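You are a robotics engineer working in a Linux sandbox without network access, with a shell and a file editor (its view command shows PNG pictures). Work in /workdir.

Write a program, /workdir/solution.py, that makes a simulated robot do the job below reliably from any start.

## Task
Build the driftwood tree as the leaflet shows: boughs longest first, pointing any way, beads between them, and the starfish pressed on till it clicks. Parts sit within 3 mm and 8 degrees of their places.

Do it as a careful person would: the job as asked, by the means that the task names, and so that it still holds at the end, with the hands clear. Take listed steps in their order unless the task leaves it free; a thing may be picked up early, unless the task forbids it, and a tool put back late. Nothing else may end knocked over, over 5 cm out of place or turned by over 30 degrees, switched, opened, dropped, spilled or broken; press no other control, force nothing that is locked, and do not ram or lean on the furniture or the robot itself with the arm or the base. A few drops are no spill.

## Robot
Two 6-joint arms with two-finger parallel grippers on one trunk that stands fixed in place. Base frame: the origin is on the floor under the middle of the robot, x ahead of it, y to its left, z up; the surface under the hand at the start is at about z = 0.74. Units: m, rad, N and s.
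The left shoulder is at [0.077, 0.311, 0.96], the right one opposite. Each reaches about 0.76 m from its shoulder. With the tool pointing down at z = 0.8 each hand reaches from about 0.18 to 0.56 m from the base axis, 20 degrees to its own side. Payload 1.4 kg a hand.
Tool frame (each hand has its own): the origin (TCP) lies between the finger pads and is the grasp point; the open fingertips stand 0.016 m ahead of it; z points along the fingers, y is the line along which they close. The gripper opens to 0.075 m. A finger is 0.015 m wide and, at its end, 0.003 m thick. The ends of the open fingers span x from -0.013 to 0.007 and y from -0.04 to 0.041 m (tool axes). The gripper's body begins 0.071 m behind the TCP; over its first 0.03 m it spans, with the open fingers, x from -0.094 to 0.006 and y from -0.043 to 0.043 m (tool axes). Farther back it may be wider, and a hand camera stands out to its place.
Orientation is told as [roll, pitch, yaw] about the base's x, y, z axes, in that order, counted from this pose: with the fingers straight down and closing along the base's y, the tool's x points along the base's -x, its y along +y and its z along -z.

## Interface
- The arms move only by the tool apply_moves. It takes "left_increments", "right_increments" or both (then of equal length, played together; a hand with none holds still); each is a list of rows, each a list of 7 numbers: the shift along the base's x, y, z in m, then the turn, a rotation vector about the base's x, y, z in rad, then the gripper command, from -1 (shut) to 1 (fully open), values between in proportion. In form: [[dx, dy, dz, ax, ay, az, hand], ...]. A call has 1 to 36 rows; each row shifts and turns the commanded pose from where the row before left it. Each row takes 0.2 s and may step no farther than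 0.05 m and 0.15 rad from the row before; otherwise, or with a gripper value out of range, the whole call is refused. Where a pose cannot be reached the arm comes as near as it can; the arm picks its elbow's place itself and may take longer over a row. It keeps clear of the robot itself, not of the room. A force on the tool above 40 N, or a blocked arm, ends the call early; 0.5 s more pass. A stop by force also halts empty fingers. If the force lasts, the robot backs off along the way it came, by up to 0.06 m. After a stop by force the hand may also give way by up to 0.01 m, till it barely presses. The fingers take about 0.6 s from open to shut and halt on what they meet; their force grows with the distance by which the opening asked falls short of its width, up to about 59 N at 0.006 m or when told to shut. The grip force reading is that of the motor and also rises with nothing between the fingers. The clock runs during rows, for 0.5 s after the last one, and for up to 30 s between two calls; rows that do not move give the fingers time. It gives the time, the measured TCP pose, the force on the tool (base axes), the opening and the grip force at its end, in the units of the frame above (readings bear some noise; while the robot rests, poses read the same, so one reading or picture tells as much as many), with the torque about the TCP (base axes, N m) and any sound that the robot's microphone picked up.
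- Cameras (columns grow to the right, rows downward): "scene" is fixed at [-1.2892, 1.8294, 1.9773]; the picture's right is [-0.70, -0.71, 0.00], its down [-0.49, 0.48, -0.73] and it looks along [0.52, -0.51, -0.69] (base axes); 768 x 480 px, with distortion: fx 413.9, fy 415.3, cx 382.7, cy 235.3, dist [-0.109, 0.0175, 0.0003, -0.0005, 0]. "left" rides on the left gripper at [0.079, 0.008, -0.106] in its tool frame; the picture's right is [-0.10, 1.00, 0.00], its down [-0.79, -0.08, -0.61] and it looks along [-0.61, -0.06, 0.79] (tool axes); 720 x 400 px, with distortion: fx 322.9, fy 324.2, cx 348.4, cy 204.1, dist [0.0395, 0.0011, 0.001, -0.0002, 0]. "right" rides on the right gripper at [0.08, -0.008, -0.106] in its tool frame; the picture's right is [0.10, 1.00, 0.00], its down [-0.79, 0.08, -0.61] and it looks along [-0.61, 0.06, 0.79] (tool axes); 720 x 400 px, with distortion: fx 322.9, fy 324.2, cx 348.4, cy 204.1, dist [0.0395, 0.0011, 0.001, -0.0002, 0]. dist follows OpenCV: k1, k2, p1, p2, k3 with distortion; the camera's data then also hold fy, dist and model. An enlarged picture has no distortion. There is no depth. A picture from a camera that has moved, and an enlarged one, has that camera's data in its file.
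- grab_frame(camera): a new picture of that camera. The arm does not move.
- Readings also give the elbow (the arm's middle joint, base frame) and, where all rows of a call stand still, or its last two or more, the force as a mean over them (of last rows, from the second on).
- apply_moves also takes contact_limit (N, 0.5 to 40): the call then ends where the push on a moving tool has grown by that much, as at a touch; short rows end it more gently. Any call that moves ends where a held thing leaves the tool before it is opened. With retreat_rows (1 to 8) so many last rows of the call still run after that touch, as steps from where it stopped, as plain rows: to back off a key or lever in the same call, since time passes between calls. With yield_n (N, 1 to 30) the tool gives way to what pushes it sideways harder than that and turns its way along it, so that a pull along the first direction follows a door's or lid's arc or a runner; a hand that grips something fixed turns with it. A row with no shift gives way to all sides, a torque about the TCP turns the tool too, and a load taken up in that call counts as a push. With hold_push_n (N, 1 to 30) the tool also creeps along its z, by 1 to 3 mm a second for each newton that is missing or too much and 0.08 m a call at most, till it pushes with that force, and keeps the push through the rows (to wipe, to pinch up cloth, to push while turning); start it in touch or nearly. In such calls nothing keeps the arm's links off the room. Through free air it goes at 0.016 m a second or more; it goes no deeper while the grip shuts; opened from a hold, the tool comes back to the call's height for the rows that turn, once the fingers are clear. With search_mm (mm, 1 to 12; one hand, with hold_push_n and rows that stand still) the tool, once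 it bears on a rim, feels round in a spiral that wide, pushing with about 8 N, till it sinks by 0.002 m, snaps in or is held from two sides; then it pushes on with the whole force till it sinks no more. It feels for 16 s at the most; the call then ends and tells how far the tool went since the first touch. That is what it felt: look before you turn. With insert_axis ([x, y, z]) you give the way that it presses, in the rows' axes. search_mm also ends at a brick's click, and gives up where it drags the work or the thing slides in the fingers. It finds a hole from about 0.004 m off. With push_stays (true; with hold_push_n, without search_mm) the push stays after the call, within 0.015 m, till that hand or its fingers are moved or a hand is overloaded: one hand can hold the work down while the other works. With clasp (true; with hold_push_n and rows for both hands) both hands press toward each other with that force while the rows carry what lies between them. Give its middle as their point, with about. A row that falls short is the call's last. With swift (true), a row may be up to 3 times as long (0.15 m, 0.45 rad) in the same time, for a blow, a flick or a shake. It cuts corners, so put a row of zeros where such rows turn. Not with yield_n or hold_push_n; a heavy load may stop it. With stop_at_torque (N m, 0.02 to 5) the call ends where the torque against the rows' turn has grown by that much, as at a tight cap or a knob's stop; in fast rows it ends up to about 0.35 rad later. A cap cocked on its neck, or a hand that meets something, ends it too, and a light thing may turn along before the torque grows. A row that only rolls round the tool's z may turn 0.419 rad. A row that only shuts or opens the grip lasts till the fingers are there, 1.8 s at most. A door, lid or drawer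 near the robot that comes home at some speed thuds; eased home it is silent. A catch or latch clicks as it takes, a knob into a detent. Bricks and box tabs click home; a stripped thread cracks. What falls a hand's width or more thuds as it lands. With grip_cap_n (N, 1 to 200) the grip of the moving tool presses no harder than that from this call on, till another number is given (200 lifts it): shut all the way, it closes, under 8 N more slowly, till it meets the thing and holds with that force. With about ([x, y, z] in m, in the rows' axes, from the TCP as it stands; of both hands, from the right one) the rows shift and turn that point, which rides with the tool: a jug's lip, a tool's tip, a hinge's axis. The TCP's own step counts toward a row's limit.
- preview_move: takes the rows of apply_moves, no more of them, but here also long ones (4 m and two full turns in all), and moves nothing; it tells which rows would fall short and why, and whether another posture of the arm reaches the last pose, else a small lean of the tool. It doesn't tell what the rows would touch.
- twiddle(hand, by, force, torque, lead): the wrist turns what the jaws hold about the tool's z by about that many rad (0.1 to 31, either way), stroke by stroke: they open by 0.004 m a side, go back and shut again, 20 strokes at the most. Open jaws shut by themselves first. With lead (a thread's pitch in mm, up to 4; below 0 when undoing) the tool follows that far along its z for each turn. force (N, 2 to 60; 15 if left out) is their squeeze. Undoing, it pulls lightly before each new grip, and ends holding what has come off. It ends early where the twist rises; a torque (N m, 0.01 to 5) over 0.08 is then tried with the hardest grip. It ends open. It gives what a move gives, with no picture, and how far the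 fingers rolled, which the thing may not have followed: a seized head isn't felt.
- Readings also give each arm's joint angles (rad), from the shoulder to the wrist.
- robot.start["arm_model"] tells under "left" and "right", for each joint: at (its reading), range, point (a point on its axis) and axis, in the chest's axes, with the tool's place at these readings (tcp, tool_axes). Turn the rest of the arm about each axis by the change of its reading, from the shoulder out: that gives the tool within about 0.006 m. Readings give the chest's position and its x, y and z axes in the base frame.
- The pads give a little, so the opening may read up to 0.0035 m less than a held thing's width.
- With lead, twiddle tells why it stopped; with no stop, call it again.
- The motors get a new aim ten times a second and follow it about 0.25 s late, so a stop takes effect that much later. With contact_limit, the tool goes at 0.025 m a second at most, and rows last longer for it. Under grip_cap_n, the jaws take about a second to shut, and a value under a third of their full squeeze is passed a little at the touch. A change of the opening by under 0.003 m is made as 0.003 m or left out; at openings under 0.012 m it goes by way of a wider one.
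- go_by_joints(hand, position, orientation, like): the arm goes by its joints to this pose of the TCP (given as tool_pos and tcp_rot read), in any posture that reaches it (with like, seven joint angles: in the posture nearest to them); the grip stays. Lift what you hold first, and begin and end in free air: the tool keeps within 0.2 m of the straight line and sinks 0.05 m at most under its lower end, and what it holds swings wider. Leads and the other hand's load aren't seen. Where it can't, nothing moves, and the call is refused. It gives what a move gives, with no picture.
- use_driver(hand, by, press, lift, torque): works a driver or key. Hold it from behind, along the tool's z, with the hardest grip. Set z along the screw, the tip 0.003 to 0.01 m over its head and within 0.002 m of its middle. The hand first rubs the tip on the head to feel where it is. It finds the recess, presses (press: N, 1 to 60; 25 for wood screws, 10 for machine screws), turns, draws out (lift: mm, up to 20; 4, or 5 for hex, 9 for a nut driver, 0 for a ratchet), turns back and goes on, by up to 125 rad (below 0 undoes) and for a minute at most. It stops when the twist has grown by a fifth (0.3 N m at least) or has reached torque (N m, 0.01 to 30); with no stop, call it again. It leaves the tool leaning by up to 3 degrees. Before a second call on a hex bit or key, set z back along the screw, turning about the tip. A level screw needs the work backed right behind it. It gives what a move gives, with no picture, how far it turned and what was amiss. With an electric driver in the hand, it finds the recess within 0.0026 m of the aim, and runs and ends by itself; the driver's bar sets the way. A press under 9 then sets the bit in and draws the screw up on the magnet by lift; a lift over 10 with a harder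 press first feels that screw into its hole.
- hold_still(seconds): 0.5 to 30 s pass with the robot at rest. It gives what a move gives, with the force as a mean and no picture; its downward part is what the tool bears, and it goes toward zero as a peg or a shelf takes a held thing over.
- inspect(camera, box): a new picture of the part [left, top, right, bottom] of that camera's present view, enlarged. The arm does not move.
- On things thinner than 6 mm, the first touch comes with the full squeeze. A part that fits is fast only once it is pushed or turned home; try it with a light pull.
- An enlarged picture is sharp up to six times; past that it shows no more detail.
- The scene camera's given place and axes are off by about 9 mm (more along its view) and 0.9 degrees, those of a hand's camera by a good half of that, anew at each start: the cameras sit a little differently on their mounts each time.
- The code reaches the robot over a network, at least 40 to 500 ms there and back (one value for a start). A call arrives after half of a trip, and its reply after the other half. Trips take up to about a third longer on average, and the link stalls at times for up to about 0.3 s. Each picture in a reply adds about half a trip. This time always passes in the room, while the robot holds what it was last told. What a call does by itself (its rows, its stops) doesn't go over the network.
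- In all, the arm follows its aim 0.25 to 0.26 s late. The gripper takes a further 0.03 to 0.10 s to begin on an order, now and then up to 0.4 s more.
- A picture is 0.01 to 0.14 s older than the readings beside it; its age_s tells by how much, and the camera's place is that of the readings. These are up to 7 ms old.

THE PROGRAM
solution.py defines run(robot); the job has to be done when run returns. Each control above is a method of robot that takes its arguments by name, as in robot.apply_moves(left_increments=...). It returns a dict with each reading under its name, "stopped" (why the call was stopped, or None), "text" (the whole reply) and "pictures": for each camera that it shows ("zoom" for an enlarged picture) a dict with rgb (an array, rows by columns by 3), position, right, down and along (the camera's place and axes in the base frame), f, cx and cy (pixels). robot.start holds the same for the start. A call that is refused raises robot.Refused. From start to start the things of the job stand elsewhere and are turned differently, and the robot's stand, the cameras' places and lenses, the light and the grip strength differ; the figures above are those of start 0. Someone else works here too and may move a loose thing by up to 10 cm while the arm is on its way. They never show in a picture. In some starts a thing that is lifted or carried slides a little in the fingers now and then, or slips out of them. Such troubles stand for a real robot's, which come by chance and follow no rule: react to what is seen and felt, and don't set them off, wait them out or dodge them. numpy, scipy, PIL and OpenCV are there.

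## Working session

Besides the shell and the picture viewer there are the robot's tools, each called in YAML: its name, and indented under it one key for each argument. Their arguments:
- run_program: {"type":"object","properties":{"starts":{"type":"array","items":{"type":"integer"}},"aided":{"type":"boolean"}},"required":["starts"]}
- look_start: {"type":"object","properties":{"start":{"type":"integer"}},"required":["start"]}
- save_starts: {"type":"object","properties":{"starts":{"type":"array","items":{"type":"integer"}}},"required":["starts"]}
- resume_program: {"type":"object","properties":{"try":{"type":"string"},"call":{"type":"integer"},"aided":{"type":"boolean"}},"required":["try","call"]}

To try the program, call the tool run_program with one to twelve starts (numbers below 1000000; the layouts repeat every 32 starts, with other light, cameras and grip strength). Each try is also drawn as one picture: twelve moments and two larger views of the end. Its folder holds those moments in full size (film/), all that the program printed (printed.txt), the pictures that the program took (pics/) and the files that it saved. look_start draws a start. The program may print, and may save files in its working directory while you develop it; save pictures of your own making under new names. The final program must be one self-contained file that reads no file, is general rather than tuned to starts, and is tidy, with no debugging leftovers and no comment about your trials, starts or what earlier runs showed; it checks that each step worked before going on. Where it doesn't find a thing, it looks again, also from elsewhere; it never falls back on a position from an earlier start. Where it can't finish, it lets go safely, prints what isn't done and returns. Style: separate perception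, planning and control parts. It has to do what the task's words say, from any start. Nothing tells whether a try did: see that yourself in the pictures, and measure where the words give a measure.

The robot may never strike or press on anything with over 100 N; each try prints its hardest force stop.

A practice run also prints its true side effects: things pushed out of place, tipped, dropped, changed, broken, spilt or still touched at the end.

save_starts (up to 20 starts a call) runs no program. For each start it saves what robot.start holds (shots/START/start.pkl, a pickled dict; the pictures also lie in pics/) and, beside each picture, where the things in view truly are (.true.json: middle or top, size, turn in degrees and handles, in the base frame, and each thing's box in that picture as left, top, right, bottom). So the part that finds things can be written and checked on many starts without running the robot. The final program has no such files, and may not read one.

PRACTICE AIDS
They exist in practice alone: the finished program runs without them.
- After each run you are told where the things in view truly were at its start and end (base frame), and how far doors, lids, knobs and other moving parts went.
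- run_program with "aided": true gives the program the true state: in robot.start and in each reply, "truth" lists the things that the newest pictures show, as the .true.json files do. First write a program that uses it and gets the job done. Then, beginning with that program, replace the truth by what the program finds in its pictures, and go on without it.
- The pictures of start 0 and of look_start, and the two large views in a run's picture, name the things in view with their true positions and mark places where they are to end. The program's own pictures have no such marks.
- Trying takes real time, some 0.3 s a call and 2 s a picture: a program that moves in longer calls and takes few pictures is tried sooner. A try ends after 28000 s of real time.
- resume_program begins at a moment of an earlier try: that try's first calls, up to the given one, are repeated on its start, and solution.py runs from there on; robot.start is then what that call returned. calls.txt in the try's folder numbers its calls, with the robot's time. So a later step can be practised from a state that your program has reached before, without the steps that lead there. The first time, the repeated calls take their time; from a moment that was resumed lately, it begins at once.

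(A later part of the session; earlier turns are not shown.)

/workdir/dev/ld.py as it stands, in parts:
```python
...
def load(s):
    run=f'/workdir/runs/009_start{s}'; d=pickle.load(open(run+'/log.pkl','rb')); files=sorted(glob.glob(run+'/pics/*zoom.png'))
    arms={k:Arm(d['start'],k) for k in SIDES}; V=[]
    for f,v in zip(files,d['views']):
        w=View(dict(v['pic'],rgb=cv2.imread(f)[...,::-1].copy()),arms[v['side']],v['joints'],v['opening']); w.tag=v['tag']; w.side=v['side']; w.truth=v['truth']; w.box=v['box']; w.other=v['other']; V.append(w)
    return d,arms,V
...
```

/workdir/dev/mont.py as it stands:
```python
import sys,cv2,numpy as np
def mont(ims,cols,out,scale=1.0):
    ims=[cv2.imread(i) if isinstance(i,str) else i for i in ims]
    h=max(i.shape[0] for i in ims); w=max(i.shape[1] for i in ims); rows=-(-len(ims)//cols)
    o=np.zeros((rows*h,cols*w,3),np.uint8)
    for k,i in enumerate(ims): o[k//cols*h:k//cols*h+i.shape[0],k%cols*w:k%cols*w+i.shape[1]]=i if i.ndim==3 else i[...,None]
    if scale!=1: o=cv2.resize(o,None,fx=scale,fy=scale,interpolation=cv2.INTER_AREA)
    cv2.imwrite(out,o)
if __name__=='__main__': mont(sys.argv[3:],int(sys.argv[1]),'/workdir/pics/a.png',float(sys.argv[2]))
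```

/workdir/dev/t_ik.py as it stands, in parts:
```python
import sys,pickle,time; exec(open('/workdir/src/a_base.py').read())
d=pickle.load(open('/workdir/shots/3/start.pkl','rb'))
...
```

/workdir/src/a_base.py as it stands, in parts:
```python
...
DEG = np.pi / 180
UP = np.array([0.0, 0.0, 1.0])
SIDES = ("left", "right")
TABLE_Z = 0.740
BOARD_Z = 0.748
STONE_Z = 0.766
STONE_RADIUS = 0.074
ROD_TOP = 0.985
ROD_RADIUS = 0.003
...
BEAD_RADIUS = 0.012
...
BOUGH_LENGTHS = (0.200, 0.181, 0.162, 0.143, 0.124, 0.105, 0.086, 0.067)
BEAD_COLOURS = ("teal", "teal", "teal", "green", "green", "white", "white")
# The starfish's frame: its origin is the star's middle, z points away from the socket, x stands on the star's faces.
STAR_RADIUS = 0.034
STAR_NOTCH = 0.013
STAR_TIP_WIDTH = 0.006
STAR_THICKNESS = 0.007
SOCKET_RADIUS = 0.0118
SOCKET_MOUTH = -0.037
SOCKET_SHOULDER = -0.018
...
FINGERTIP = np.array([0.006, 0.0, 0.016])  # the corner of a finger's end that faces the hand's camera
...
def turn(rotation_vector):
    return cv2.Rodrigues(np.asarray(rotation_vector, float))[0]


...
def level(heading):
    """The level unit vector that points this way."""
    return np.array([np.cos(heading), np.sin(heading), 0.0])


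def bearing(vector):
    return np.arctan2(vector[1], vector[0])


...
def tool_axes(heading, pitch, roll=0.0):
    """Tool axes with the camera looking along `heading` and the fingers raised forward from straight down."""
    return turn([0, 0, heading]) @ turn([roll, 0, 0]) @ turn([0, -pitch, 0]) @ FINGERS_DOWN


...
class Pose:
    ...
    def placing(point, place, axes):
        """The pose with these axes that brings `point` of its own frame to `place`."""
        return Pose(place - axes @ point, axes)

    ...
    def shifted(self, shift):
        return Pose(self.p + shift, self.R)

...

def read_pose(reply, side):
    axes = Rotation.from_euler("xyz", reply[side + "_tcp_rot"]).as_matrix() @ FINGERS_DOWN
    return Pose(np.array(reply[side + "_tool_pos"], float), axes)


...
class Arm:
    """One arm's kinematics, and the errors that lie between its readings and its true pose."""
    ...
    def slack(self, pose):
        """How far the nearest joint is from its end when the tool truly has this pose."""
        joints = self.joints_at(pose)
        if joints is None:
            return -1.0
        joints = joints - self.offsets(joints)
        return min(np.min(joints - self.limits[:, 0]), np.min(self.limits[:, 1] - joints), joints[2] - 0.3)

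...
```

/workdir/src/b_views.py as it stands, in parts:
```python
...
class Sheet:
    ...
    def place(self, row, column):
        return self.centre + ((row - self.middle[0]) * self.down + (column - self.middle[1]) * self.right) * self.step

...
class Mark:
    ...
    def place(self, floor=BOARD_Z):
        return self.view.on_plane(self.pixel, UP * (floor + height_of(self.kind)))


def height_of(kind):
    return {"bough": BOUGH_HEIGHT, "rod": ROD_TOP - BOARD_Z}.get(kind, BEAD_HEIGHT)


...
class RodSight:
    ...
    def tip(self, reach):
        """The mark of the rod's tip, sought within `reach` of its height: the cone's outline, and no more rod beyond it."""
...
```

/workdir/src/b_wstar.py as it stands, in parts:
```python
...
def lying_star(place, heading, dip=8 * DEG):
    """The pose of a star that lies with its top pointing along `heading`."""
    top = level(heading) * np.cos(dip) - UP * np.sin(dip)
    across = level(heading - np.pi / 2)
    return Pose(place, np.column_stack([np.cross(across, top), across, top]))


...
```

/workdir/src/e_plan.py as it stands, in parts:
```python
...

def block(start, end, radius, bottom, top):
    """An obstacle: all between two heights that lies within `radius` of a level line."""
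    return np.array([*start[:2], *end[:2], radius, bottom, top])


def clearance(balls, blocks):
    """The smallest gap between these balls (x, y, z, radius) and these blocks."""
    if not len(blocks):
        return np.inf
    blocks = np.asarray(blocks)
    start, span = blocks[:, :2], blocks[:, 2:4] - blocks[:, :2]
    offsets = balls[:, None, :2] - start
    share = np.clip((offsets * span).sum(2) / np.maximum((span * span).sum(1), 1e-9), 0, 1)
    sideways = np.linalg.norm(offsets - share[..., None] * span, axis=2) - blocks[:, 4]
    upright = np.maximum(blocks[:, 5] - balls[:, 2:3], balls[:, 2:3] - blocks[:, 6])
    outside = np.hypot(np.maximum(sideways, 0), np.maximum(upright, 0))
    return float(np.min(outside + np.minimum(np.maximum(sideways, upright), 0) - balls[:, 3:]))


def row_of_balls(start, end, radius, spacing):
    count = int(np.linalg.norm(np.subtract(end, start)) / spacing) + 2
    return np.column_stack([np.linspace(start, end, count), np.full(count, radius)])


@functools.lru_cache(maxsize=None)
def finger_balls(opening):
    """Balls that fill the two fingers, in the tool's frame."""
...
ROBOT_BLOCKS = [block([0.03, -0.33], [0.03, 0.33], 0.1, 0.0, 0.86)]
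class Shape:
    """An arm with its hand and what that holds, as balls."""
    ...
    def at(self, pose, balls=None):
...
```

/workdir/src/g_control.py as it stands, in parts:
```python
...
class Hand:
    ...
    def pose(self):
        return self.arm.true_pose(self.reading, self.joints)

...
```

```bash
cd /workdir && cat dev/e5.py dev/log.py dev/ld.py dev/build.sh dev/t12.py dev/t15.py; ls runs/011_start2 runs/011_start2/pics | head -30
```

```text
def run(robot):
    hands={k:Hand(robot,k) for k in SIDES}; cal=Calibration([h.arm for h in hands.values()]); over=[]
    for k,h in hands.items():
        sg=1 if k=='left' else -1; views=[]
        for x,y,z,hd,th in ((0.25,0.33,1.02,22,6),(0.25,0.22,1.02,0,4),(0.28,0.25,1.05,-28,14),(0.31,0.3,1.05,-4,24),(0.27,0.38,1.03,5,12)):
            h.follow(joint_way(h.arm,h.pose,Pose(np.array([x,sg*y,z]),tool_axes(sg*hd*DEG,th*DEG)),0.04),pause=2); views.append(h.look())
        cal.fit_mount(h.arm,views); over+=views
        for v in views: cal.add(v)
        L(k,h.arm.errors[9:]*1e3,[len(cal.marks[v]) for v in views])
    stone=find_stone(over); L('stone',stone)
    blocks=ROBOT_BLOCKS+[block(stone,stone,0.035,0,ROD_TOP+0.01),block(stone,stone,2,0,0.79)]
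    def go(h,goal):
        o=hands['left' if h.side=='right' else 'right']
        legs=plan_route(h.shape,h.pose,goal,blocks+o.shape.blocks(o.pose,0.02),0.04); L('legs',legs and [len(l) for l in legs])
        h.follow(*legs,pause=2)
    for k,h in hands.items():
        sg=1 if k=='left' else -1
        P=[m.place() for v in over for m in cal.marks[v] if sg*(m.place()[1]-stone[1])>0]; c=np.median(P,0) if P else stone+[0,sg*0.22,0]; L('cluster',c,len(P))
        for dx,dy,hd,el,dist in ((-0.05,0,0,70,0.29),(0.03,0.04,-25,52,0.27),(0.06,0,0,50,0.24),(0.03,-0.03,28,50,0.27),(-0.02,0,0,30,0.22),(-0.07,-0.1,-35,50,0.27)):
            t=c+[dx,sg*dy,0]; g=viewpoint(h.arm,t,sg*hd*DEG,el*DEG,dist,blocks)
            if g is None: L('no view'); continue
            go(h,g); cal.add(h.look(corners(t,[0.12,0.16,0.005])))
        L('fit',cal.fit([h.arm],((0.014,0.06),(0.008,0.02))),len(cal.groups),h.arm.errors[:9]/DEG,h.arm.errors[9:]*1e3)
        tip=np.r_[stone[:2],ROD_TOP]
        for hd,el,dist in ((-20,28,0.22),(-65,22,0.24)):
            g=viewpoint(h.arm,tip,sg*hd*DEG,el*DEG,dist,blocks)
            if g is None: L('no view'); continue
            go(h,g); h.look(corners(tip-[0,0,0.02],[0.04,0.04,0.04]))
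        go(h,rest_pose(k))
    L('fit',cal.fit(cal.arms,((0.012,0.03),(0.006,0.0))),len(cal.groups))
    for g in cal.groups: L(g[0].kind,len(g),crossing(g))


# ---- development tail ----
import pickle, sys, time, traceback
np.set_printoptions(linewidth=220, suppress=True, precision=4)
_V = []; _LOG = open('log.txt', 'w'); _N = [0]; _T0 = time.process_time()
def L(*a): print('[%d]' % _N[0], *a, file=_LOG, flush=True)
def _who(k=2):
    f = sys._getframe(k); o = []
    while f and len(o) < 5:
        if f.f_code.co_name not in ('<listcomp>', '<genexpr>', '<lambda>'): o.append(f.f_code.co_name)
        f = f.f_back
    return o
class _Rec:
    def __init__(s, r): s.r = r; s.start = r.start; s.Refused = r.Refused; s.last = None
    def __getattr__(s, n):
        def f(**kw):
            r = getattr(s.r, n)(**kw); _N[0] += 1; s.last = r
            if n == 'apply_moves':
                k = 'left' if 'left_increments' in kw else 'right'; rows = np.array(kw[k + '_increments'])
                odd = [l[:170] for l in r['text'].split('\n') if not l.startswith(('clock', 'left_', 'right_', 'chest', 'left joints', 'right joints', 'truth')) and l.strip()]
                L(' mv', k[0], len(rows), '/'.join(w for w in _who() if w not in ('play', 'follow', 'move'))[:40], 'd', (rows[:, :3].sum(0) * 1e3).round(1), 'p', r[k + '_tool_pos'], 'F', r[k + '_contact_force'], 'w', r[k + '_gripper_width'], r[k + '_gripper_force'], *odd)
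            return r
        return f
_look = Hand.look
def _lk(self, points=None):
    v = _look(self, points); r = self.robot.last; v.n = len(_V)
    _V.append(dict(side=self.side, who=_who(), call=_N[0], pic={a: b for a, b in r['pictures']['zoom'].items() if a != 'rgb'}, joints=v.joints, opening=v.opening, errors=self.arm.errors.copy(), truth=r.get('truth'), points=points))
    L(' pic', v.n, self.side[0], '/'.join(_who()[:3]))
    return v
Hand.look = _lk
_run = run
def run(robot):
    rec = _Rec(robot); extra = {}
    try: (globals().get('dev_run') or _run)(rec)
    except Exception: L(traceback.format_exc()); print(traceback.format_exc()[-700:])
    st = dict(robot.start); st['pictures'] = {k: {a: (b if a != 'rgb' else np.zeros(b.shape[:2] + (0,))) for a, b in v.items()} for k, v in st['pictures'].items()}
    pickle.dump(dict(start=st, views=_V), open('log.pkl', 'wb')); L('cpu', time.process_time() - _T0)
import pickle,glob,sys,os
sys.path.insert(0,'/workdir/dev')
for _f in sorted(glob.glob('/workdir/src/*.py')): exec(compile(open(_f).read(),_f,'exec'))
from mont import mont
np.set_printoptions(linewidth=200,suppress=True,precision=4)
STARTS=[0,2,3,4,5,6,9,11,14,16,17,19]
def load(s):
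    run=f'/workdir/runs/009_start{s}'; d=pickle.load(open(run+'/log.pkl','rb')); files=sorted(glob.glob(run+'/pics/*zoom.png'))
    arms={k:Arm(d['start'],k) for k in SIDES}; V=[]
    for f,v in zip(files,d['views']):
        w=View(dict(v['pic'],rgb=cv2.imread(f)[...,::-1].copy()),arms[v['side']],v['joints'],v['opening']); w.tag=v['tag']; w.side=v['side']; w.truth=v['truth']; w.box=v['box']; w.other=v['other']; V.append(w)
    return d,arms,V
def bgr(v): return np.ascontiguousarray(v.rgb[...,::-1])
def loadgt(s):
    d,arms,V=load(s); G=pickle.load(open('/workdir/dev/gtcal.pkl','rb'))
    for k in SIDES: arms[k].errors=np.r_[G[s,k],np.zeros(len(arms[k].errors)-12)]
    for v in V: v.update()
    return d,arms,V
def runload(run,final=True):
    run=run if '/' in run else '/workdir/runs/'+run
    d=pickle.load(open(run+'/log.pkl','rb')); files=sorted(glob.glob(run+'/pics/*zoom.png'),key=lambda f:int(os.path.basename(f).split('_')[0]))[-len(d['views']):]
    arms={k:Arm(d['start'],k) for k in SIDES}; V=[]
    for v in d['views']:
        if final and len(v['errors'])==len(Arm.ERROR_SPREAD): arms[v['side']].errors=v['errors'].copy()
    for i,(f,v) in enumerate(zip(files,d['views'])):
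        w=View(dict(v['pic'],rgb=cv2.imread(f)[...,::-1].copy()),arms[v['side']],v['joints'],v['opening']); w.n=i
        for k in('who','side','truth','call','points'): setattr(w,k,v[k])
        V.append(w)
    return d,arms,V
def dot(im,p,c=(0,0,255),r=3,t=None):
    q=tuple(int(round(x)) for x in np.clip(p,-1e4,1e4)); cv2.circle(im,q,r,c,1)
    if t: cv2.putText(im,str(t),(q[0]+6,q[1]-4),0,.45,c,1)
#!/bin/bash
# build.sh [dev files...]: src + dev files -> solution.py
cd /workdir; cat src/*.py "$@" > solution.py; python3 -m py_compile solution.py && wc -l solution.py
exec(open('/workdir/dev/ld.py').read())
RUNS=['010_start0']+['011_start%d'%s for s in (2,3,5,6,9,11,14,16,17)]
CAL=pickle.load(open('/workdir/dev/cals.pkl','rb'))
def loadcal(run):
    d,arms,V=runload(run,False); T,cal=CAL[run]
    for a in cal.arms: arms[a.side].errors=a.errors
    for v in V: v.update()
    return d,arms,V,T,cal
if __name__=='__main__':
  E={}
  for run in RUNS:
    d,arms,V,T,cal=loadcal(run); P=[(crossing(g),g) for g in cal.groups]; rod=crossing(cal.rod_tips); o=[]
    beads=[p for p,g in P if g[0].kind!='bough']; P=[(p,g) for p,g in P if g[0].kind=='bough' and abs(p[2]-.761)<.004 and len(g)>2]
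    B=sorted([t for t in T if 'bough' in t['name']],key=lambda t:t['centre'][1]); P.sort(key=lambda x:x[0][1])
    for p,g in P:
        W=[v for v in V if v.arm.side==g[0].view.arm.side and v.grain(p)<.002 and 'run' in v.who and v.f<1000]; hd=bough_heading([V[m.view.n] for m in g],p); R=[r for v in W for r in bough_reaches(v,p,hd,beads)]
        t=B[[id(x[0]) for x in P].index(id(p))] if len(P)==8 else min(B,key=lambda t:np.linalg.norm(np.array(t['centre'])-p))
        e=(np.array(R)*2-t['size'][0])*1e3; E.setdefault(t['size'][0],[]).append(wrap(hd-t['yaw']*DEG,np.pi)/DEG)
        o.append('%d:%+.0f[%d,%d]'%(t['size'][0]*1e3,np.median(e),len(e),(abs(e)>10).sum()))
    print(run[4:],*o)
  for k in sorted(E): print(k,np.round(E[k]))
__name__='x'; exec(open('/workdir/dev/t12.py').read())
import time
ims=[]; FIT={}
for run in RUNS:
    d,arms,V,T,cal=loadcal(run); t=[t for t in T if 'star' in t['name']][0]
    b=min([t for t in T if 'bead' in t['name']],key=lambda b:np.linalg.norm(np.array(b['centre'])-t['centre'])); P=np.array([crossing(g,.76) for g in cal.groups if g[0].kind==b['name'].split()[0]])
    off=P[np.linalg.norm(P-b['centre'],axis=1).argmin()]-b['centre']; p=np.array(t['centre'])+off*[1,1,0]
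    t0=time.time(); H=[(h,v) for v in V if v.f<1000 for h in star_hints(v,np.array([.46,.05]),(.26,.6))[:3]]
    good=[h[0] for h,v in H if np.linalg.norm((h[1]-p)[:2])<.02]; bad=[h[0] for h,v in H if np.linalg.norm((h[1]-p)[:2])>=.02]
    h=max([h for h,v in H if np.linalg.norm((h[1]-p)[:2])<.02],key=lambda h:h[0]); t1=time.time()
    W=sorted([v for v in V if v.side=='right' and v.f<1000 and Sheet.flat(v,p,(.04,.04),.005).seen.mean()>.9],key=lambda v:v.grain(p))[:3]
    F=StarFit(W); pose,sc=F.from_hint(h[1],h[2]); FIT[run]=(pose,[v.n for v in W])
    print(run[4:],np.sort(good)[::-1][:4].round(2),np.sort(bad)[::-1][:3].round(2),'sc %.2f'%sc,'tilt %.0f/%d roll %.0f yaw %.0f/%.0f'%(np.arccos(pose.R[2,2])/DEG,t['tilt'],np.arcsin(pose.R[2,1])/DEG,wrap(bearing(pose.R[:,2])+np.pi/2)/DEG,t['yaw']),((pose@np.array([0,0,-.0015])-p)*1e3).round(1),'%.1f %.1f s'%(t1-t0,time.time()-t1))
    for v in W[:2]:
        c=v.project(pose.p); k=.05*v.f/np.linalg.norm(pose.p-v.camera.p); M=np.array([[150/k,0,150-c[0]*150/k],[0,150/k,150-c[1]*150/k]]); im=cv2.warpAffine(bgr(v),M,(300,300),flags=cv2.INTER_CUBIC)
        for q in v.project(pose@F._edges(pose.local(v.camera.p))[0]): dot(im,M@np.r_[q,1],(255,0,0),1)
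        ims.append(im)
mont(ims,6,'/workdir/pics/a.png',1); pickle.dump(FIT,open('/workdir/dev/starfit.pkl','wb'))
runs/011_start2:
calls.txt
film
film.png
log.pkl
log.txt
pics
printed.txt
solution.py

runs/011_start2/pics:
000_left.json
000_left.png
000_right.json
000_right.png
000_scene.json
000_scene.png
002_zoom.json
002_zoom.png
004_zoom.json
004_zoom.png
007_zoom.json
007_zoom.png
009_zoom.json
009_zoom.png
011_zoom.json
011_zoom.png
014_zoom.json
014_zoom.png
016_zoom.json
```

View /workdir/start0/pics/000_scene.png

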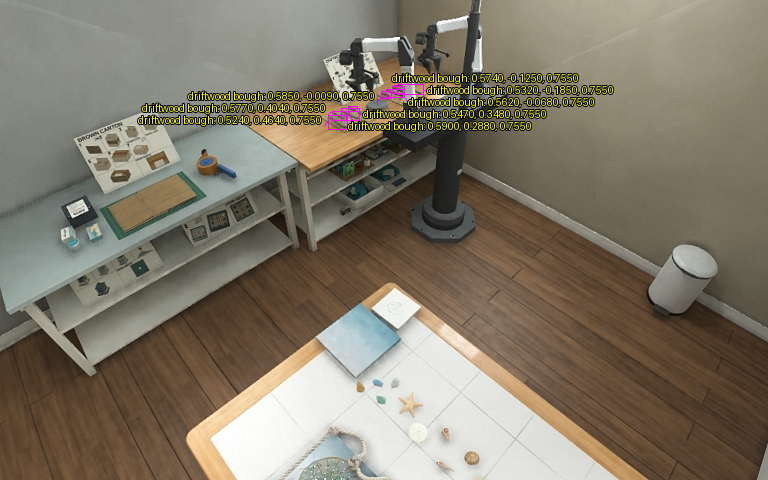

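View /workdir/runs/011_start2/film.png

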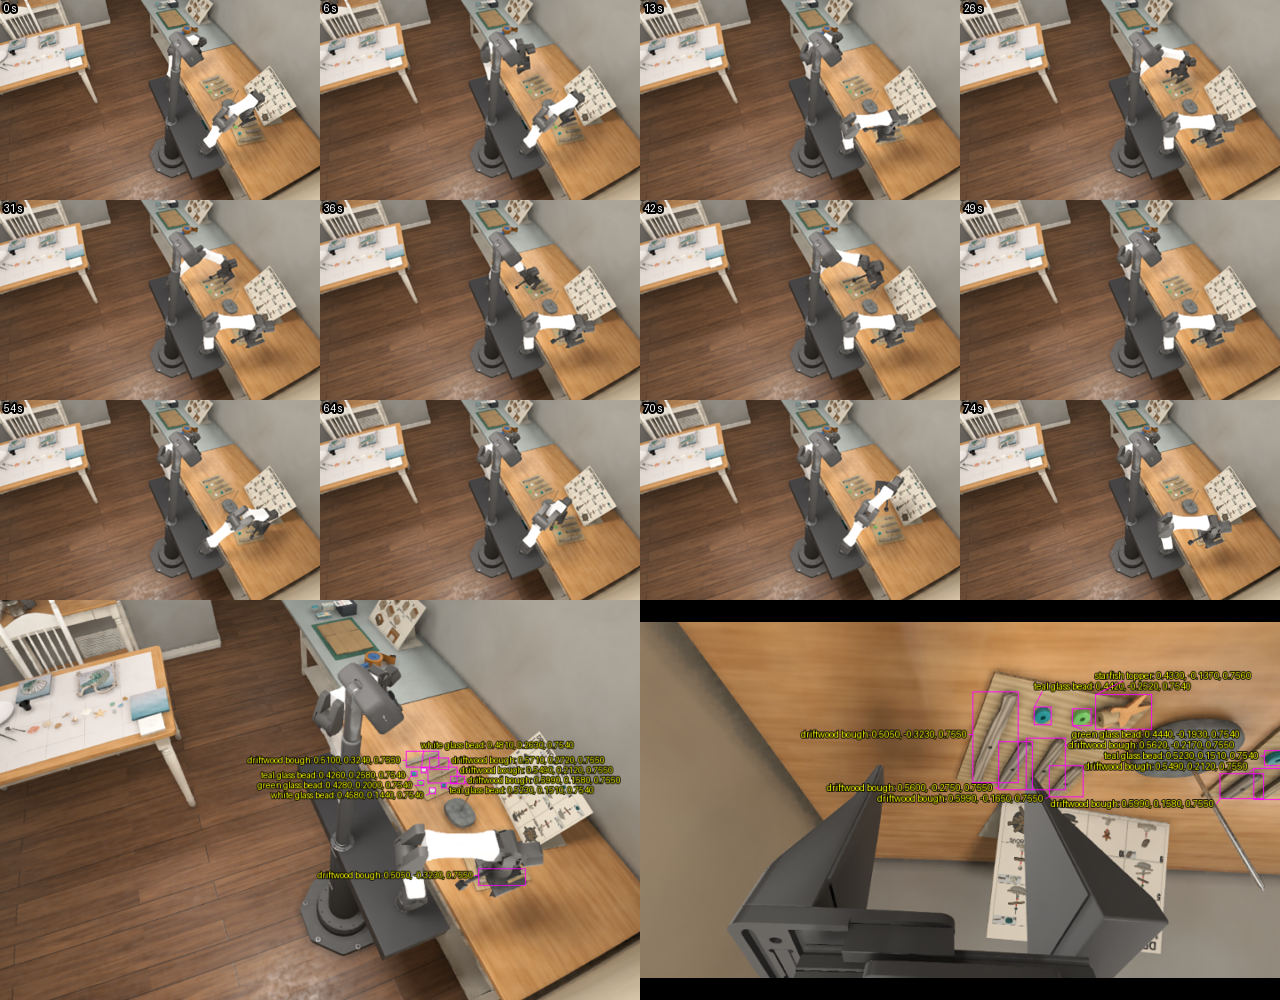

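```bash
cd /workdir && python3 - <<'E'
import json,glob,numpy as np
for s in range(20):
    T={}
    for f in glob.glob(f'shots/{s}/pics/*.true.json')+glob.glob(f'shots/{s}/*.true.json'):
        d=json.load(open(f))
        if s==0 and not T: print(str(d)[:900])
        for t in (d if isinstance(d,list) else d.get('things',[])):
            T[(t['name'],tuple(np.round(t.get('centre',t.get('top',[0])),3)))]=t
    if s<2:
        for k,t in sorted(T.items()): print(s,k,t.get('size'),t.get('yaw'),t.get('tilt'))
E
```

```text
{'time_s': 0.0, 'things': [{'name': 'driftwood bough', 'centre': [0.532, -0.185, 0.755], 'size': [0.2, 0.027, 0.014], 'yaw': 5.0, 'tilt': 0, 'foot_top_z': [0.748, 0.762], 'box': [397, 84, 423, 94]}, {'name': 'teal glass bead', 'centre': [0.513, 0.291, 0.754], 'size': [0.024, 0.024, 0.012], 'yaw': -92.0, 'tilt': 0, 'foot_top_z': [0.748, 0.76]}, {'name': 'driftwood bough', 'centre': [0.524, 0.464, 0.755], 'size': [0.181, 0.025, 0.014], 'yaw': -4.0, 'tilt': 0, 'foot_top_z': [0.748, 0.762], 'box': [328, 115, 347, 129]}, {'name': 'teal glass bead', 'centre': [0.454, -0.132, 0.754], 'size': [0.024, 0.024, 0.012], 'yaw': -87.0, 'tilt': 0, 'foot_top_z': [0.748, 0.76]}, {'name': 'driftwood bough', 'centre': [0.547, 0.348, 0.755], 'size': [0.162, 0.024, 0.014], 'yaw': -1.0, 'tilt': 0, 'foot_top_z': [0.748, 0.762], 'box': [341, 108, 359, 120]}, {'name': 'teal glass bead', 'centre': [0.432, 0.41, 0.
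0 ('driftwood bough', (np.float64(0.524), np.float64(0.464), np.float64(0.755))) [0.181, 0.025, 0.014] -4.0 0
0 ('driftwood bough', (np.float64(0.532), np.float64(-0.185), np.float64(0.755))) [0.2, 0.027, 0.014] 5.0 0
0 ('driftwood bough', (np.float64(0.547), np.float64(0.348), np.float64(0.755))) [0.162, 0.024, 0.014] -1.0 0
0 ('driftwood bough', (np.float64(0.562), np.float64(-0.068), np.float64(0.755))) [0.143, 0.026, 0.014] 5.0 0
0 ('driftwood bough', (np.float64(0.574), np.float64(-0.125), np.float64(0.755))) [0.124, 0.025, 0.014] 1.0 0
0 ('driftwood bough', (np.float64(0.577), np.float64(0.404), np.float64(0.755))) [0.105, 0.024, 0.014] -1.0 0
0 ('driftwood bough', (np.float64(0.585), np.float64(-0.009), np.float64(0.755))) [0.086, 0.026, 0.014] 5.0 0
0 ('driftwood bough', (np.float64(0.59), np.float64(0.288), np.float64(0.755))) [0.067, 0.025, 0.014] -4.0 0
0 ('green glass bead', (np.float64(0.426), np.float64(0.352), np.float64(0.754))) [0.024, 0.024, 0.012] -92.0 0
0 ('green glass bead', (np.float64(0.441), np.float64(-0.075), np.float64(0.754))) [0.024, 0.024, 0.012] -87.0 0
0 ('starfish topper', (np.float64(0.43), np.float64(-0.014), np.float64(0.756))) [0.065, 0.024, 0.071] -100.0 105
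0 ('teal glass bead', (np.float64(0.432), np.float64(0.41), np.float64(0.754))) [0.024, 0.024, 0.012] -92.0 0
0 ('teal glass bead', (np.float64(0.454), np.float64(-0.132), np.float64(0.754))) [0.024, 0.024, 0.012] -87.0 0
0 ('teal glass bead', (np.float64(0.513), np.float64(0.291), np.float64(0.754))) [0.024, 0.024, 0.012] -92.0 0
0 ('white glass bead', (np.float64(0.459), np.float64(0.289), np.float64(0.754))) [0.024, 0.024, 0.012] -12.0 0
0 ('white glass bead', (np.float64(0.487), np.float64(0.408), np.float64(0.754))) [0.024, 0.024, 0.012] -92.0 0
1 ('driftwood bough', (np.float64(0.453), np.float64(0.396), np.float64(0.755))) [0.181, 0.025, 0.014] 1.0 0
1 ('driftwood bough', (np.float64(0.484), np.float64(-0.268), np.float64(0.755))) [0.2, 0.027, 0.014] 0.0 0
1 ('driftwood bough', (np.float64(0.485), np.float64(0.282), np.float64(0.755))) [0.162, 0.024, 0.014] 4.0 0
1 ('driftwood bough', (np.float64(0.51), np.float64(0.341), np.float64(0.755))) [0.105, 0.024, 0.014] 4.0 0
1 ('driftwood bough', (np.float64(0.523), np.float64(-0.154), np.float64(0.755))) [0.143, 0.026, 0.014] 0.0 0
1 ('driftwood bough', (np.float64(0.531), np.float64(-0.211), np.float64(0.755))) [0.124, 0.025, 0.014] -4.0 0
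1 ('driftwood bough', (np.float64(0.533), np.float64(0.226), np.float64(0.755))) [0.067, 0.025, 0.014] 1.0 0
1 ('driftwood bough', (np.float64(0.551), np.float64(-0.097), np.float64(0.755))) [0.086, 0.026, 0.014] 0.0 0
1 ('green glass bead', (np.float64(0.364), np.float64(0.277), np.float64(0.754))) [0.024, 0.024, 0.012] -87.0 0
1 ('green glass bead', (np.float64(0.403), np.float64(-0.15), np.float64(0.754))) [0.024, 0.024, 0.012] -92.0 0
1 ('starfish topper', (np.float64(0.39), np.float64(-0.091), np.float64(0.756))) [0.065, 0.024, 0.071] 174.0 104
1 ('teal glass bead', (np.float64(0.365), np.float64(0.335), np.float64(0.754))) [0.024, 0.024, 0.012] -87.0 0
1 ('teal glass bead', (np.float64(0.411), np.float64(-0.208), np.float64(0.754))) [0.024, 0.024, 0.012] -92.0 0
1 ('teal glass bead', (np.float64(0.456), np.float64(0.223), np.float64(0.754))) [0.024, 0.024, 0.012] -87.0 0
1 ('white glass bead', (np.float64(0.391), np.float64(0.22), np.float64(0.754))) [0.024, 0.024, 0.012] -87.0 0
1 ('white glass bead', (np.float64(0.42), np.float64(0.337), np.float64(0.754))) [0.024, 0.024, 0.012] -87.0 0
```

```bash
cd /workdir && python3 - <<'E'
import json,glob,numpy as np,pickle
LAY={}
for s in range(20):
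    T={}
    for f in glob.glob(f'shots/{s}/pics/*.true.json')+glob.glob(f'shots/{s}/*.true.json'):
        for t in json.load(open(f))['things']:
            T[(t['name'],tuple(np.round(t.get('centre',t.get('top',[0])),3)))]=t
    LAY[s]=list(T.values())
    st=[t for t in T.values() if 'star' in t['name']]; o=[t for t in T.values() if not any(k in t['name'] for k in('star','bough','bead'))]
    print(s,len(T),[(t['centre'],t['yaw'],t['tilt']) for t in st],[(t['name'],t.get('centre'),t.get('size'),t.get('yaw')) for t in o])
pickle.dump(LAY,open('dev/lay.pkl','wb'))
E
cat runs/011_start2/printed.txt | head -30; tail -25 runs/011_start2/log.txt | cut -c1-200
```

```text
0 16 [([0.43, -0.014, 0.756], -100.0, 105)] []
1 16 [([0.39, -0.091, 0.756], 174.0, 104)] []
2 16 [([0.433, -0.137, 0.756], -172.0, 104)] []
3 16 [([0.357, 0.01, 0.748], -165.0, 104)] []
4 16 [([0.364, -0.046, 0.751], 98.0, 92)] []
5 16 [([0.429, -0.081, 0.748], 98.0, 104)] []
6 16 [([0.383, -0.03, 0.751], 22.0, 91)] []
7 16 [([0.466, -0.123, 0.756], 169.0, 104)] []
8 16 [([0.446, -0.106, 0.756], 109.0, 104)] []
9 16 [([0.331, 0.064, 0.748], -52.0, 104)] []
10 16 [([0.431, -0.029, 0.756], 25.0, 104)] []
11 16 [([0.378, 0.073, 0.753], -161.0, 114)] []
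12 16 [([0.408, -0.064, 0.756], -3.0, 104)] []
13 16 [([0.414, -0.088, 0.756], -61.0, 104)] []
14 16 [([0.327, 0.051, 0.755], -135.0, 108)] []
15 16 [([0.461, -0.057, 0.756], 91.0, 104)] []
16 16 [([0.399, -0.036, 0.752], 50.0, 89)] []
17 16 [([0.451, -0.088, 0.752], 15.0, 90)] []
18 16 [([0.409, -0.1, 0.751], 87.0, 93)] []
19 16 [([0.474, -0.035, 0.754], -30.0, 87)] []
[50]  mv r 9 go/run/run d [ 65.4 166.5 164. ] p [0.4334, -0.0151, 1.0544] F [-1.2, -0.4, -1.2] w 0.0749 0.0
[51]  pic 24 r run/run/<module>
[51] legs [7]
[52]  mv r 9 go/run/run d [ 14.2 -60.2   0.2] p [0.4498, -0.0762, 1.0528] F [1.1, 0.2, 0.6] w 0.0749 0.1
[53]  pic 25 r run/run/<module>
[53] legs [11]
[54]  mv r 13 go/run/run d [-184.  -303.2  -23.1] p [0.2662, -0.3809, 1.0319] F [0.2, 0.2, 0.5] w 0.0749 0.0
[54] fit 0.33806445930891227 16
[54] green 10 [0.4366 0.1947 0.7601]
[54] teal 8 [0.4351 0.2533 0.7606]
[54] white 10 [0.466  0.1386 0.7599]
[54] white 9 [0.4904 0.2584 0.7602]
[54] bough 4 [ 0.5142 -0.0116  0.7731]
[54] bough 10 [0.5203 0.3197 0.7621]
[54] teal 11 [0.5311 0.1443 0.7598]
[54] bough 11 [0.5583 0.2057 0.7616]
[54] bough 7 [0.5815 0.2665 0.7613]
[54] bough 9 [0.609  0.1514 0.7611]
[54] teal 11 [ 0.4453 -0.2619  0.7604]
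[54] bough 9 [ 0.606  -0.1777  0.7618]
[54] green 9 [ 0.4484 -0.2024  0.7603]
[54] bough 9 [ 0.5059 -0.3361  0.7622]
[54] bough 10 [ 0.5637 -0.2883  0.7616]
[54] bough 8 [ 0.5674 -0.2294  0.7618]
[54] cpu 7.1752281810000005
```

```bash
cd /workdir && python3 - <<'E'
import re
p='src/a_base.py'; s=open(p).read()
s=s.replace('''STAR_RADIUS = 0.034
STAR_NOTCH = 0.013
STAR_TIP_WIDTH = 0.006
STAR_THICKNESS = 0.007
SOCKET_RADIUS = 0.0118''','''STAR_RADIUS = 0.0345
STAR_NOTCH = 0.013
STAR_TIP_WIDTH = 0.006
STAR_THICKNESS = 0.005
SOCKET_RADIUS = 0.012''')
open(p,'w').write(s)

p='src/e_plan.py'; s=open(p).read()
i=s.index('def block('); j=s.index('def clearance(')
blk=s[i:j]; s=s[:i]+s[j:]
i=s.index('def row_of_balls('); j=s.index('@functools.lru_cache(maxsize=None)\ndef finger_balls')
rb=s[i:j]; s=s[:i]+s[j:]
open(p,'w').write(s)
p='src/a_base.py'; s=open(p).read()
s=s.replace('def read_pose(', blk+rb+'def read_pose(')
open(p,'w').write(s)
E
cat > src/d_bench.py <<'E'


# ======================================================================================
# Perception: what lies where
# ======================================================================================

@dataclass(eq=False)
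class Part:
    """A loose part. For a bead or a bough, its frame has its origin at the top of the hole, and x along the bough."""
    kind: str
    pose: Pose
    floor: float = BOARD_Z
    length: float = BOUGH_LENGTHS[0]
    marks: list = field(default_factory=list)
    reaches: list = field(default_factory=list)

    @property
    def height(self):
        """From its origin down to where it bears on the part below it."""
        return -SOCKET_MOUTH if self.kind == "star" else height_of(self.kind)

    def balls(self):
        if self.kind == "star":
            arms = [row_of_balls(np.zeros(3), 0.03 * np.array([0, np.sin(angle), np.cos(angle)]), 0.006, 0.01)
                    for angle in np.arange(5) * 72 * DEG]
            return np.vstack(arms + [[0, 0, (SOCKET_MOUTH + SOCKET_SHOULDER) / 2, 0.014]])
        half = self.length / 2 - 0.012 if self.kind == "bough" else 0.0
        return row_of_balls([-half, 0, -self.height / 2], [half, 0, -self.height / 2], 0.013, 0.015)

    def blocks(self):
        if self.kind == "star":
            return [block(place, place, ball[3], 0, place[2] + ball[3] - 0.002) for ball in self.balls() for place in [self.pose @ ball[:3]]]
        half, radius = (self.length / 2 - 0.014, 0.016) if self.kind == "bough" else (0.0, BEAD_RADIUS)
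        return [block(self.pose @ [-half, 0, 0], self.pose @ [half, 0, 0], radius, self.pose.p[2] - self.height, self.pose.p[2])]


class Bench:
    """The stand, the parts on its rod, and the loose parts."""

    def __init__(self, tip):
        self.tip = tip
        self.tree = []
        self.parts = []

    def rod(self, height):
        return np.array([*self.tip[:2], height])

    @property
    def seat(self):
        """The height on which the next part comes to rest."""
        return STONE_Z + sum(part.height for part in self.tree)

    def blocks(self, without=None, rod_margin=0.0):
        leaflet = self.tip[0] + 0.3
        fixed = [block(self.tip, self.tip, 2.0, 0, TABLE_Z - 0.003),
                 block(self.tip, self.tip, STONE_RADIUS, 0, STONE_Z),
                 block(self.tip, self.tip, ROD_RADIUS + rod_margin, 0, self.tip[2] + rod_margin),
                 block([leaflet, -1], [leaflet, 1], 0.1, 0, 0.95)]
        return ROBOT_BLOCKS + fixed + [each for part in self.parts + self.tree if part is not without for each in part.blocks()]
E
cat > src/f_moves.py <<'E'


# ======================================================================================
# Planning: grasps, and ways down the rod
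# ======================================================================================

APPROACH = 0.07  # how far above its grasp a hand takes its last look
HOVER = 0.008  # the gap between a part and the rod's tip while they are lined up
ENTRY = 0.022  # how far a part goes down from there to be safely on the rod
STAR_SEAT = 0.019  # how deep the rod goes into the socket


@dataclass
class Plan:
    arm: Arm
    grasp: Pose  # the tool's pose in the part's frame
    goal: Pose  # the part's pose on the rod or, if it has to be laid down first, on the table
    on_rod: bool


def approach_opening(part):
    return 0.056 if part.kind == "star" else 0.044


def star_grasp(part, pitch, sense=1):
    """The fingers stand in the two side notches; with sense 1 the socket is on the camera's side."""
    roll = np.arcsin(part.pose.R[2, 1])
    spare = roll - np.clip(roll, -18 * DEG, 18 * DEG)
    axes = turn([0, 0, spare]) @ turn([0, pitch * sense, 0]) @ np.array([[0, 0, -1], [0, -sense, 0], [-sense, 0, 0.0]])
    grasp = Pose.placing(np.array([-0.002, 0, FINGERTIP[2] - 0.007]), np.array([0, 0, -0.010]), axes)
    tips = (part.pose @ grasp) @ np.array([[x, y, FINGERTIP[2]] for x in (-0.006, 0.006) for y in (-0.028, 0.028)])
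    return grasp.shifted(-axes[:, 2] * max(part.floor + 0.0005 - tips[:, 2].min(), 0))


def grasps(part, arm):
    """The tool's poses in the part's frame, each with a cost."""
    if part.kind == "star":
        return ([(abs(pitch + 4) / 15, star_grasp(part, pitch * DEG)) for pitch in (0, -8, -16, 8, 16, 24)]
                + [(3 + abs(pitch) / 15, star_grasp(part, pitch * DEG, -1)) for pitch in (0, -12, 12, -24, 24)])
    pitches = [(abs(pitch - 37) / 8, pitch * DEG) for pitch in (37, 41, 32, 26, 18, 8)]
    if part.kind == "bough":
        ways = [(offset / 0.025, heading, offset) for heading in (0, np.pi)
                for offset in (0.004, 0.02, 0.035, 0.046, 0.058) if offset < part.length / 2 - 0.017]
    else:
        ahead = bearing(part.pose.p - arm.shoulder) - bearing(part.pose.R[:, 0])
        ways = [(abs(swing) / 30, ahead + swing * DEG, 0.001) for swing in range(-75, 76, 15)]
    return [(cost + more, Pose.placing(FINGERTIP, -level(heading) * offset + UP * (0.0008 - part.height), tool_axes(heading, pitch)))
            for cost, heading, offset in ways for more, pitch in pitches]


def is_free(shape, pose, blocks, margin=0.006):
    return (shape.arm.slack(pose) > 3 * DEG and clearance(shape.at(pose, shape.body), blocks) > margin
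            and clearance(shape.at(pose, shape.fingers), blocks) > -0.0005)


def can_reach(arm, part, pose, grasp, blocks):
    """Whether the hand can come down on this grasp of a part that lies at `pose`."""
    shape, tool = Shape(arm, approach_opening(part) + 0.002), pose @ grasp
    return all(is_free(shape, tool.shifted(UP * rise), blocks) for rise in (0, APPROACH, APPROACH / 2))


def way_down(arm, part, grasp, goal, bench):
    """The tool's poses from the rod's tip toward the part's seat, as far as the hand can go with it.

    For a deep seat the fingers swivel on a bead, so that the gripper's body swings clear of the rod."""
    shape, blocks = Shape(arm, 2 * BEAD_RADIUS + 0.012), bench.blocks(without=part)
    start = bench.tip[2] + HOVER + part.height
    swivel = 0.0
    if part.kind in BEAD_COLOURS and not is_free(shape, goal @ grasp, blocks):
        swivel = 58 * DEG - np.arccos(-grasp.R[2, 2])
    way = []
    for height in np.linspace(start, goal.p[2], int((start - goal.p[2]) / 0.01) + 2):
        share = np.clip((start - height - 0.035) / 0.05, 0, 1)
        middle = np.array([*goal.p[:2], height - part.height / 2])
        tool = Pose.placing(-UP * part.height / 2, middle, turn(-(goal @ grasp).R[:, 1] * swivel * share) @ goal.R) @ grasp
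        if not is_free(shape, tool, blocks):
            break
        way.append(tool)
    return way, (0.0 if way and way[-1] is tool else height + 0.01 - goal.p[2])


def seats(arm, part, grasp, bench):
    """The part's poses on the rod, each with a cost."""
    height = bench.tip[2] - STAR_SEAT if part.kind == "star" else bench.seat + 0.001
    ahead = bearing(bench.tip - arm.shoulder) - bearing(grasp.R[:, 2])
    return [(abs(swing) / 20, Pose(bench.rod(height + part.height), turn(UP * (ahead + swing * DEG))))
            for swing in (0, -12, 12, -24, 24, -36, 36)]


def plan_mounting(arms, part, bench, fall=0.0):
    """A plan by which one hand takes the part as it lies and leaves it on the rod, no more than `fall` above its seat."""
    blocks, options = bench.blocks(without=part), []
    for arm in arms:
        stretch = sum(np.linalg.norm((place - arm.shoulder)[:2]) for place in (part.pose.p, bench.tip))
        options += [(stretch / 0.1 + cost, arm, grasp) for cost, grasp in grasps(part, arm)]
    for _, arm, grasp in sorted(options, key=lambda option: option[0]):
        if (part.kind != "star" or grasp.R[2, 0] < 0) and can_reach(arm, part, part.pose, grasp, blocks):
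            for _, goal in seats(arm, part, grasp, bench):
                above = goal.shifted(UP * (bench.tip[2] + 0.025 + part.height - goal.p[2]))
                if arm.slack(above @ grasp) > 3 * DEG and way_down(arm, part, grasp, goal, bench)[1] <= fall:
                    return Plan(arm, grasp, goal, True)
    return None
E
cat > dev/p1.py <<'E'
exec(open('/workdir/dev/ld.py').read())
import time
LAY=pickle.load(open('/workdir/dev/lay.pkl','rb'))
def lay(s):
    st=pickle.load(open(f'/workdir/shots/{s}/start.pkl','rb')); arms=[Arm(st,k) for k in SIDES]; P=[]
    for t in LAY[s]:
        c=np.array(t['centre']); k=t['name']
        if 'star' in k:
            hd=(t['yaw']-90)*DEG; fl=.748 if c[2]>.7535 else .74; p=lying_star(c+[0,0,.003],hd,(t['tilt']-90)*DEG); P.append(Part('star',Pose(p.p,p.R@turn([0,0,(10 if t['tilt']>100 else 17)*DEG])),fl))
        elif 'bough' in k: P.append(Part('bough',Pose(c+[0,0,.007],turn([0,0,t['yaw']*DEG])),length=t['size'][0]))
        else: P.append(Part(k.split()[0],Pose(c+[0,0,.006],np.eye(3))))
    B=sorted([p for p in P if p.kind=='bough'],key=lambda p:-p.length); m=(B[-1].pose.p+B[-2].pose.p)/2
    b=Bench(np.array([m[0]-.093,m[1],ROD_TOP])); b.parts=P
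    return arms,b,B
if __name__=='__main__':
  for s in range(20):
    arms,b,B=lay(s); o=[]; t0=time.time()
    for i in range(16):
        C=[B[i//2]] if i%2==0 else [p for p in b.parts if p.kind==(BEAD_COLOURS+('star',))[i//2]]
        for part in sorted(C,key=lambda p:-p.pose.p[1]):
            pl=plan_mounting(arms,part,b); f=''
            if not pl: pl=plan_mounting(arms,part,b,0.12); f='!'
            if pl: break
        b.parts.remove(part)
        if pl:
            th=np.arccos(-(pl.goal@pl.grasp).R[2,2])/DEG
            o.append('%s%.0f'%(pl.arm.side[0].upper(),th)+('/%.0f'%(np.linalg.norm((pl.grasp@FINGERTIP)[:2])*1e3) if part.kind=='bough' else '')+(f and '!%.0f'%(1e3*way_down(pl.arm,part,pl.grasp,pl.goal,b)[1]))); part.pose=pl.goal
        else: o.append('--'); part.pose=Pose(b.rod(b.seat+part.height),np.eye(3))
        b.tree.append(part)
    print(s,b.tip[:2].round(2),*o,'%.0fs'%(time.time()-t0))
E
python3 dev/p1.py
```

```text
0 [0.49 0.14] R41/35 L37 L37/35 L37 L37/35 L37 L37/35 L37 R41/35 L37 L37/4 L37 L37/20 L37 L37/4 -- 2s
1 [0.45 0.06] R37/35 L37 L37/35 L37 L37/35 R37 R37/35 L37 R37/20 L37 L37/4 L37 R32/4 L37 L37/4 R98 3s
2 [ 0.51 -0.  ] R37/35 L37 L37/35 L37 L37/35 R37 R37/35 L37 R37/20 R37 L37/4 L37 R32/4 L37 L37/4 -- 3s
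3 [0.44 0.14] R37/35 L37 L37/35 L37 L37/35 L37 L37/35 L37 R37/20 L37 L37/4 L37 L37/4 L37 L37/4 -- 3s
4 [0.46 0.08] R37/35 L37 L37/35 L37 L37/35 R37 R37/35 L37 R37/20 R37 L37/4 L37 R37/4 L37 L37/4 R90 3s
5 [0.5  0.03] R37/35 L37 L37/35 L37 L37/35 R37 R37/35 L37 R37/20 R37 L37/4 L37 R37/4 L37 L37/4 R90 3s
6 [0.48 0.14] R37/46 L37 L37/35 L37 L37/35 L37 L37/35 L37 R41/35 L37 L37/4 L37 L37/4 L37 L37/4 L90 2s
7 [0.47 0.04] R37/35 L37 L37/35 L37 L37/35 R37 R37/35 L37 R37/20 R37 L37/4 L37 R37/4 L37 L37/4 R106!37 3s
8 [0.43 0.05] R37/35 L37 L37/35 L37 L37/35 R37 R37/35 L37 R37/20 R37 L37/4 L37 R37/4 L37 L37/4 R98 3s
9 [0.43 0.19] L37/46 L37 L37/35 L37 L37/35 L37 L37/35 L37 L37/20 L37 L37/4 L37 L37/4 L37 L37/4 L90 3s
10 [0.5  0.14] R41/35 L37 L37/35 L37 L37/35 L37 L37/46 L37 R41/35 L37 L37/4 L37 L37/4 L37 L37/4 R90 2s
11 [0.39 0.19] L37/35 L37 L37/35 L37 L37/35 L37 L37/35 L37 L37/20 L37 L37/4 L37 L37/4 L37 L37/4 -- 3s
12 [0.48 0.09] R37/35 L37 L37/35 L37 L37/35 R41 R37/35 L37 R37/20 R41 L37/4 L37 R37/20 L37 L37/4 L98 2s
13 [0.44 0.04] R37/35 L37 L37/35 L37 L37/35 R37 R37/35 L37 R37/20 R37 L37/4 L37 R37/4 L37 L37/4 L90 3s
14 [0.4  0.21] L37/35 L37 L37/35 L37 L37/35 L37 L37/35 L37 L37/20 L37 L37/4 L37 L32/4 L37 L37/4 R98 3s
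15 [0.45 0.09] R37/35 L37 L37/35 L37 L37/35 R37 R37/35 L37 R37/20 R37 L37/4 L37 L37/4 L37 L37/4 R98 3s
16 [0.5  0.14] R41/35 L37 L37/35 L37 L37/35 L37 L37/35 L37 R41/35 L37 L37/4 L37 L37/4 L37 -- L90 2s
17 [0.49 0.04] R37/35 L37 L37/35 L37 L37/35 R37 R37/35 L37 R37/20 R37 L37/4 L37 R37/4 L37 L37/4 R90 3s
18 [0.5  0.06] R37/35 L37 L37/35 L37 L37/35 R41 R37/35 L37 R37/20 R41 L37/4 L37 R41/4 L37 L37/4 R90 2s
19 [0.48 0.09] R37/35 L37 L37/35 L37 L37/35 R41 R37/35 L37 R37/20 R41 L37/4 L37 R41/4 L37 L37/4 -- 2s
```

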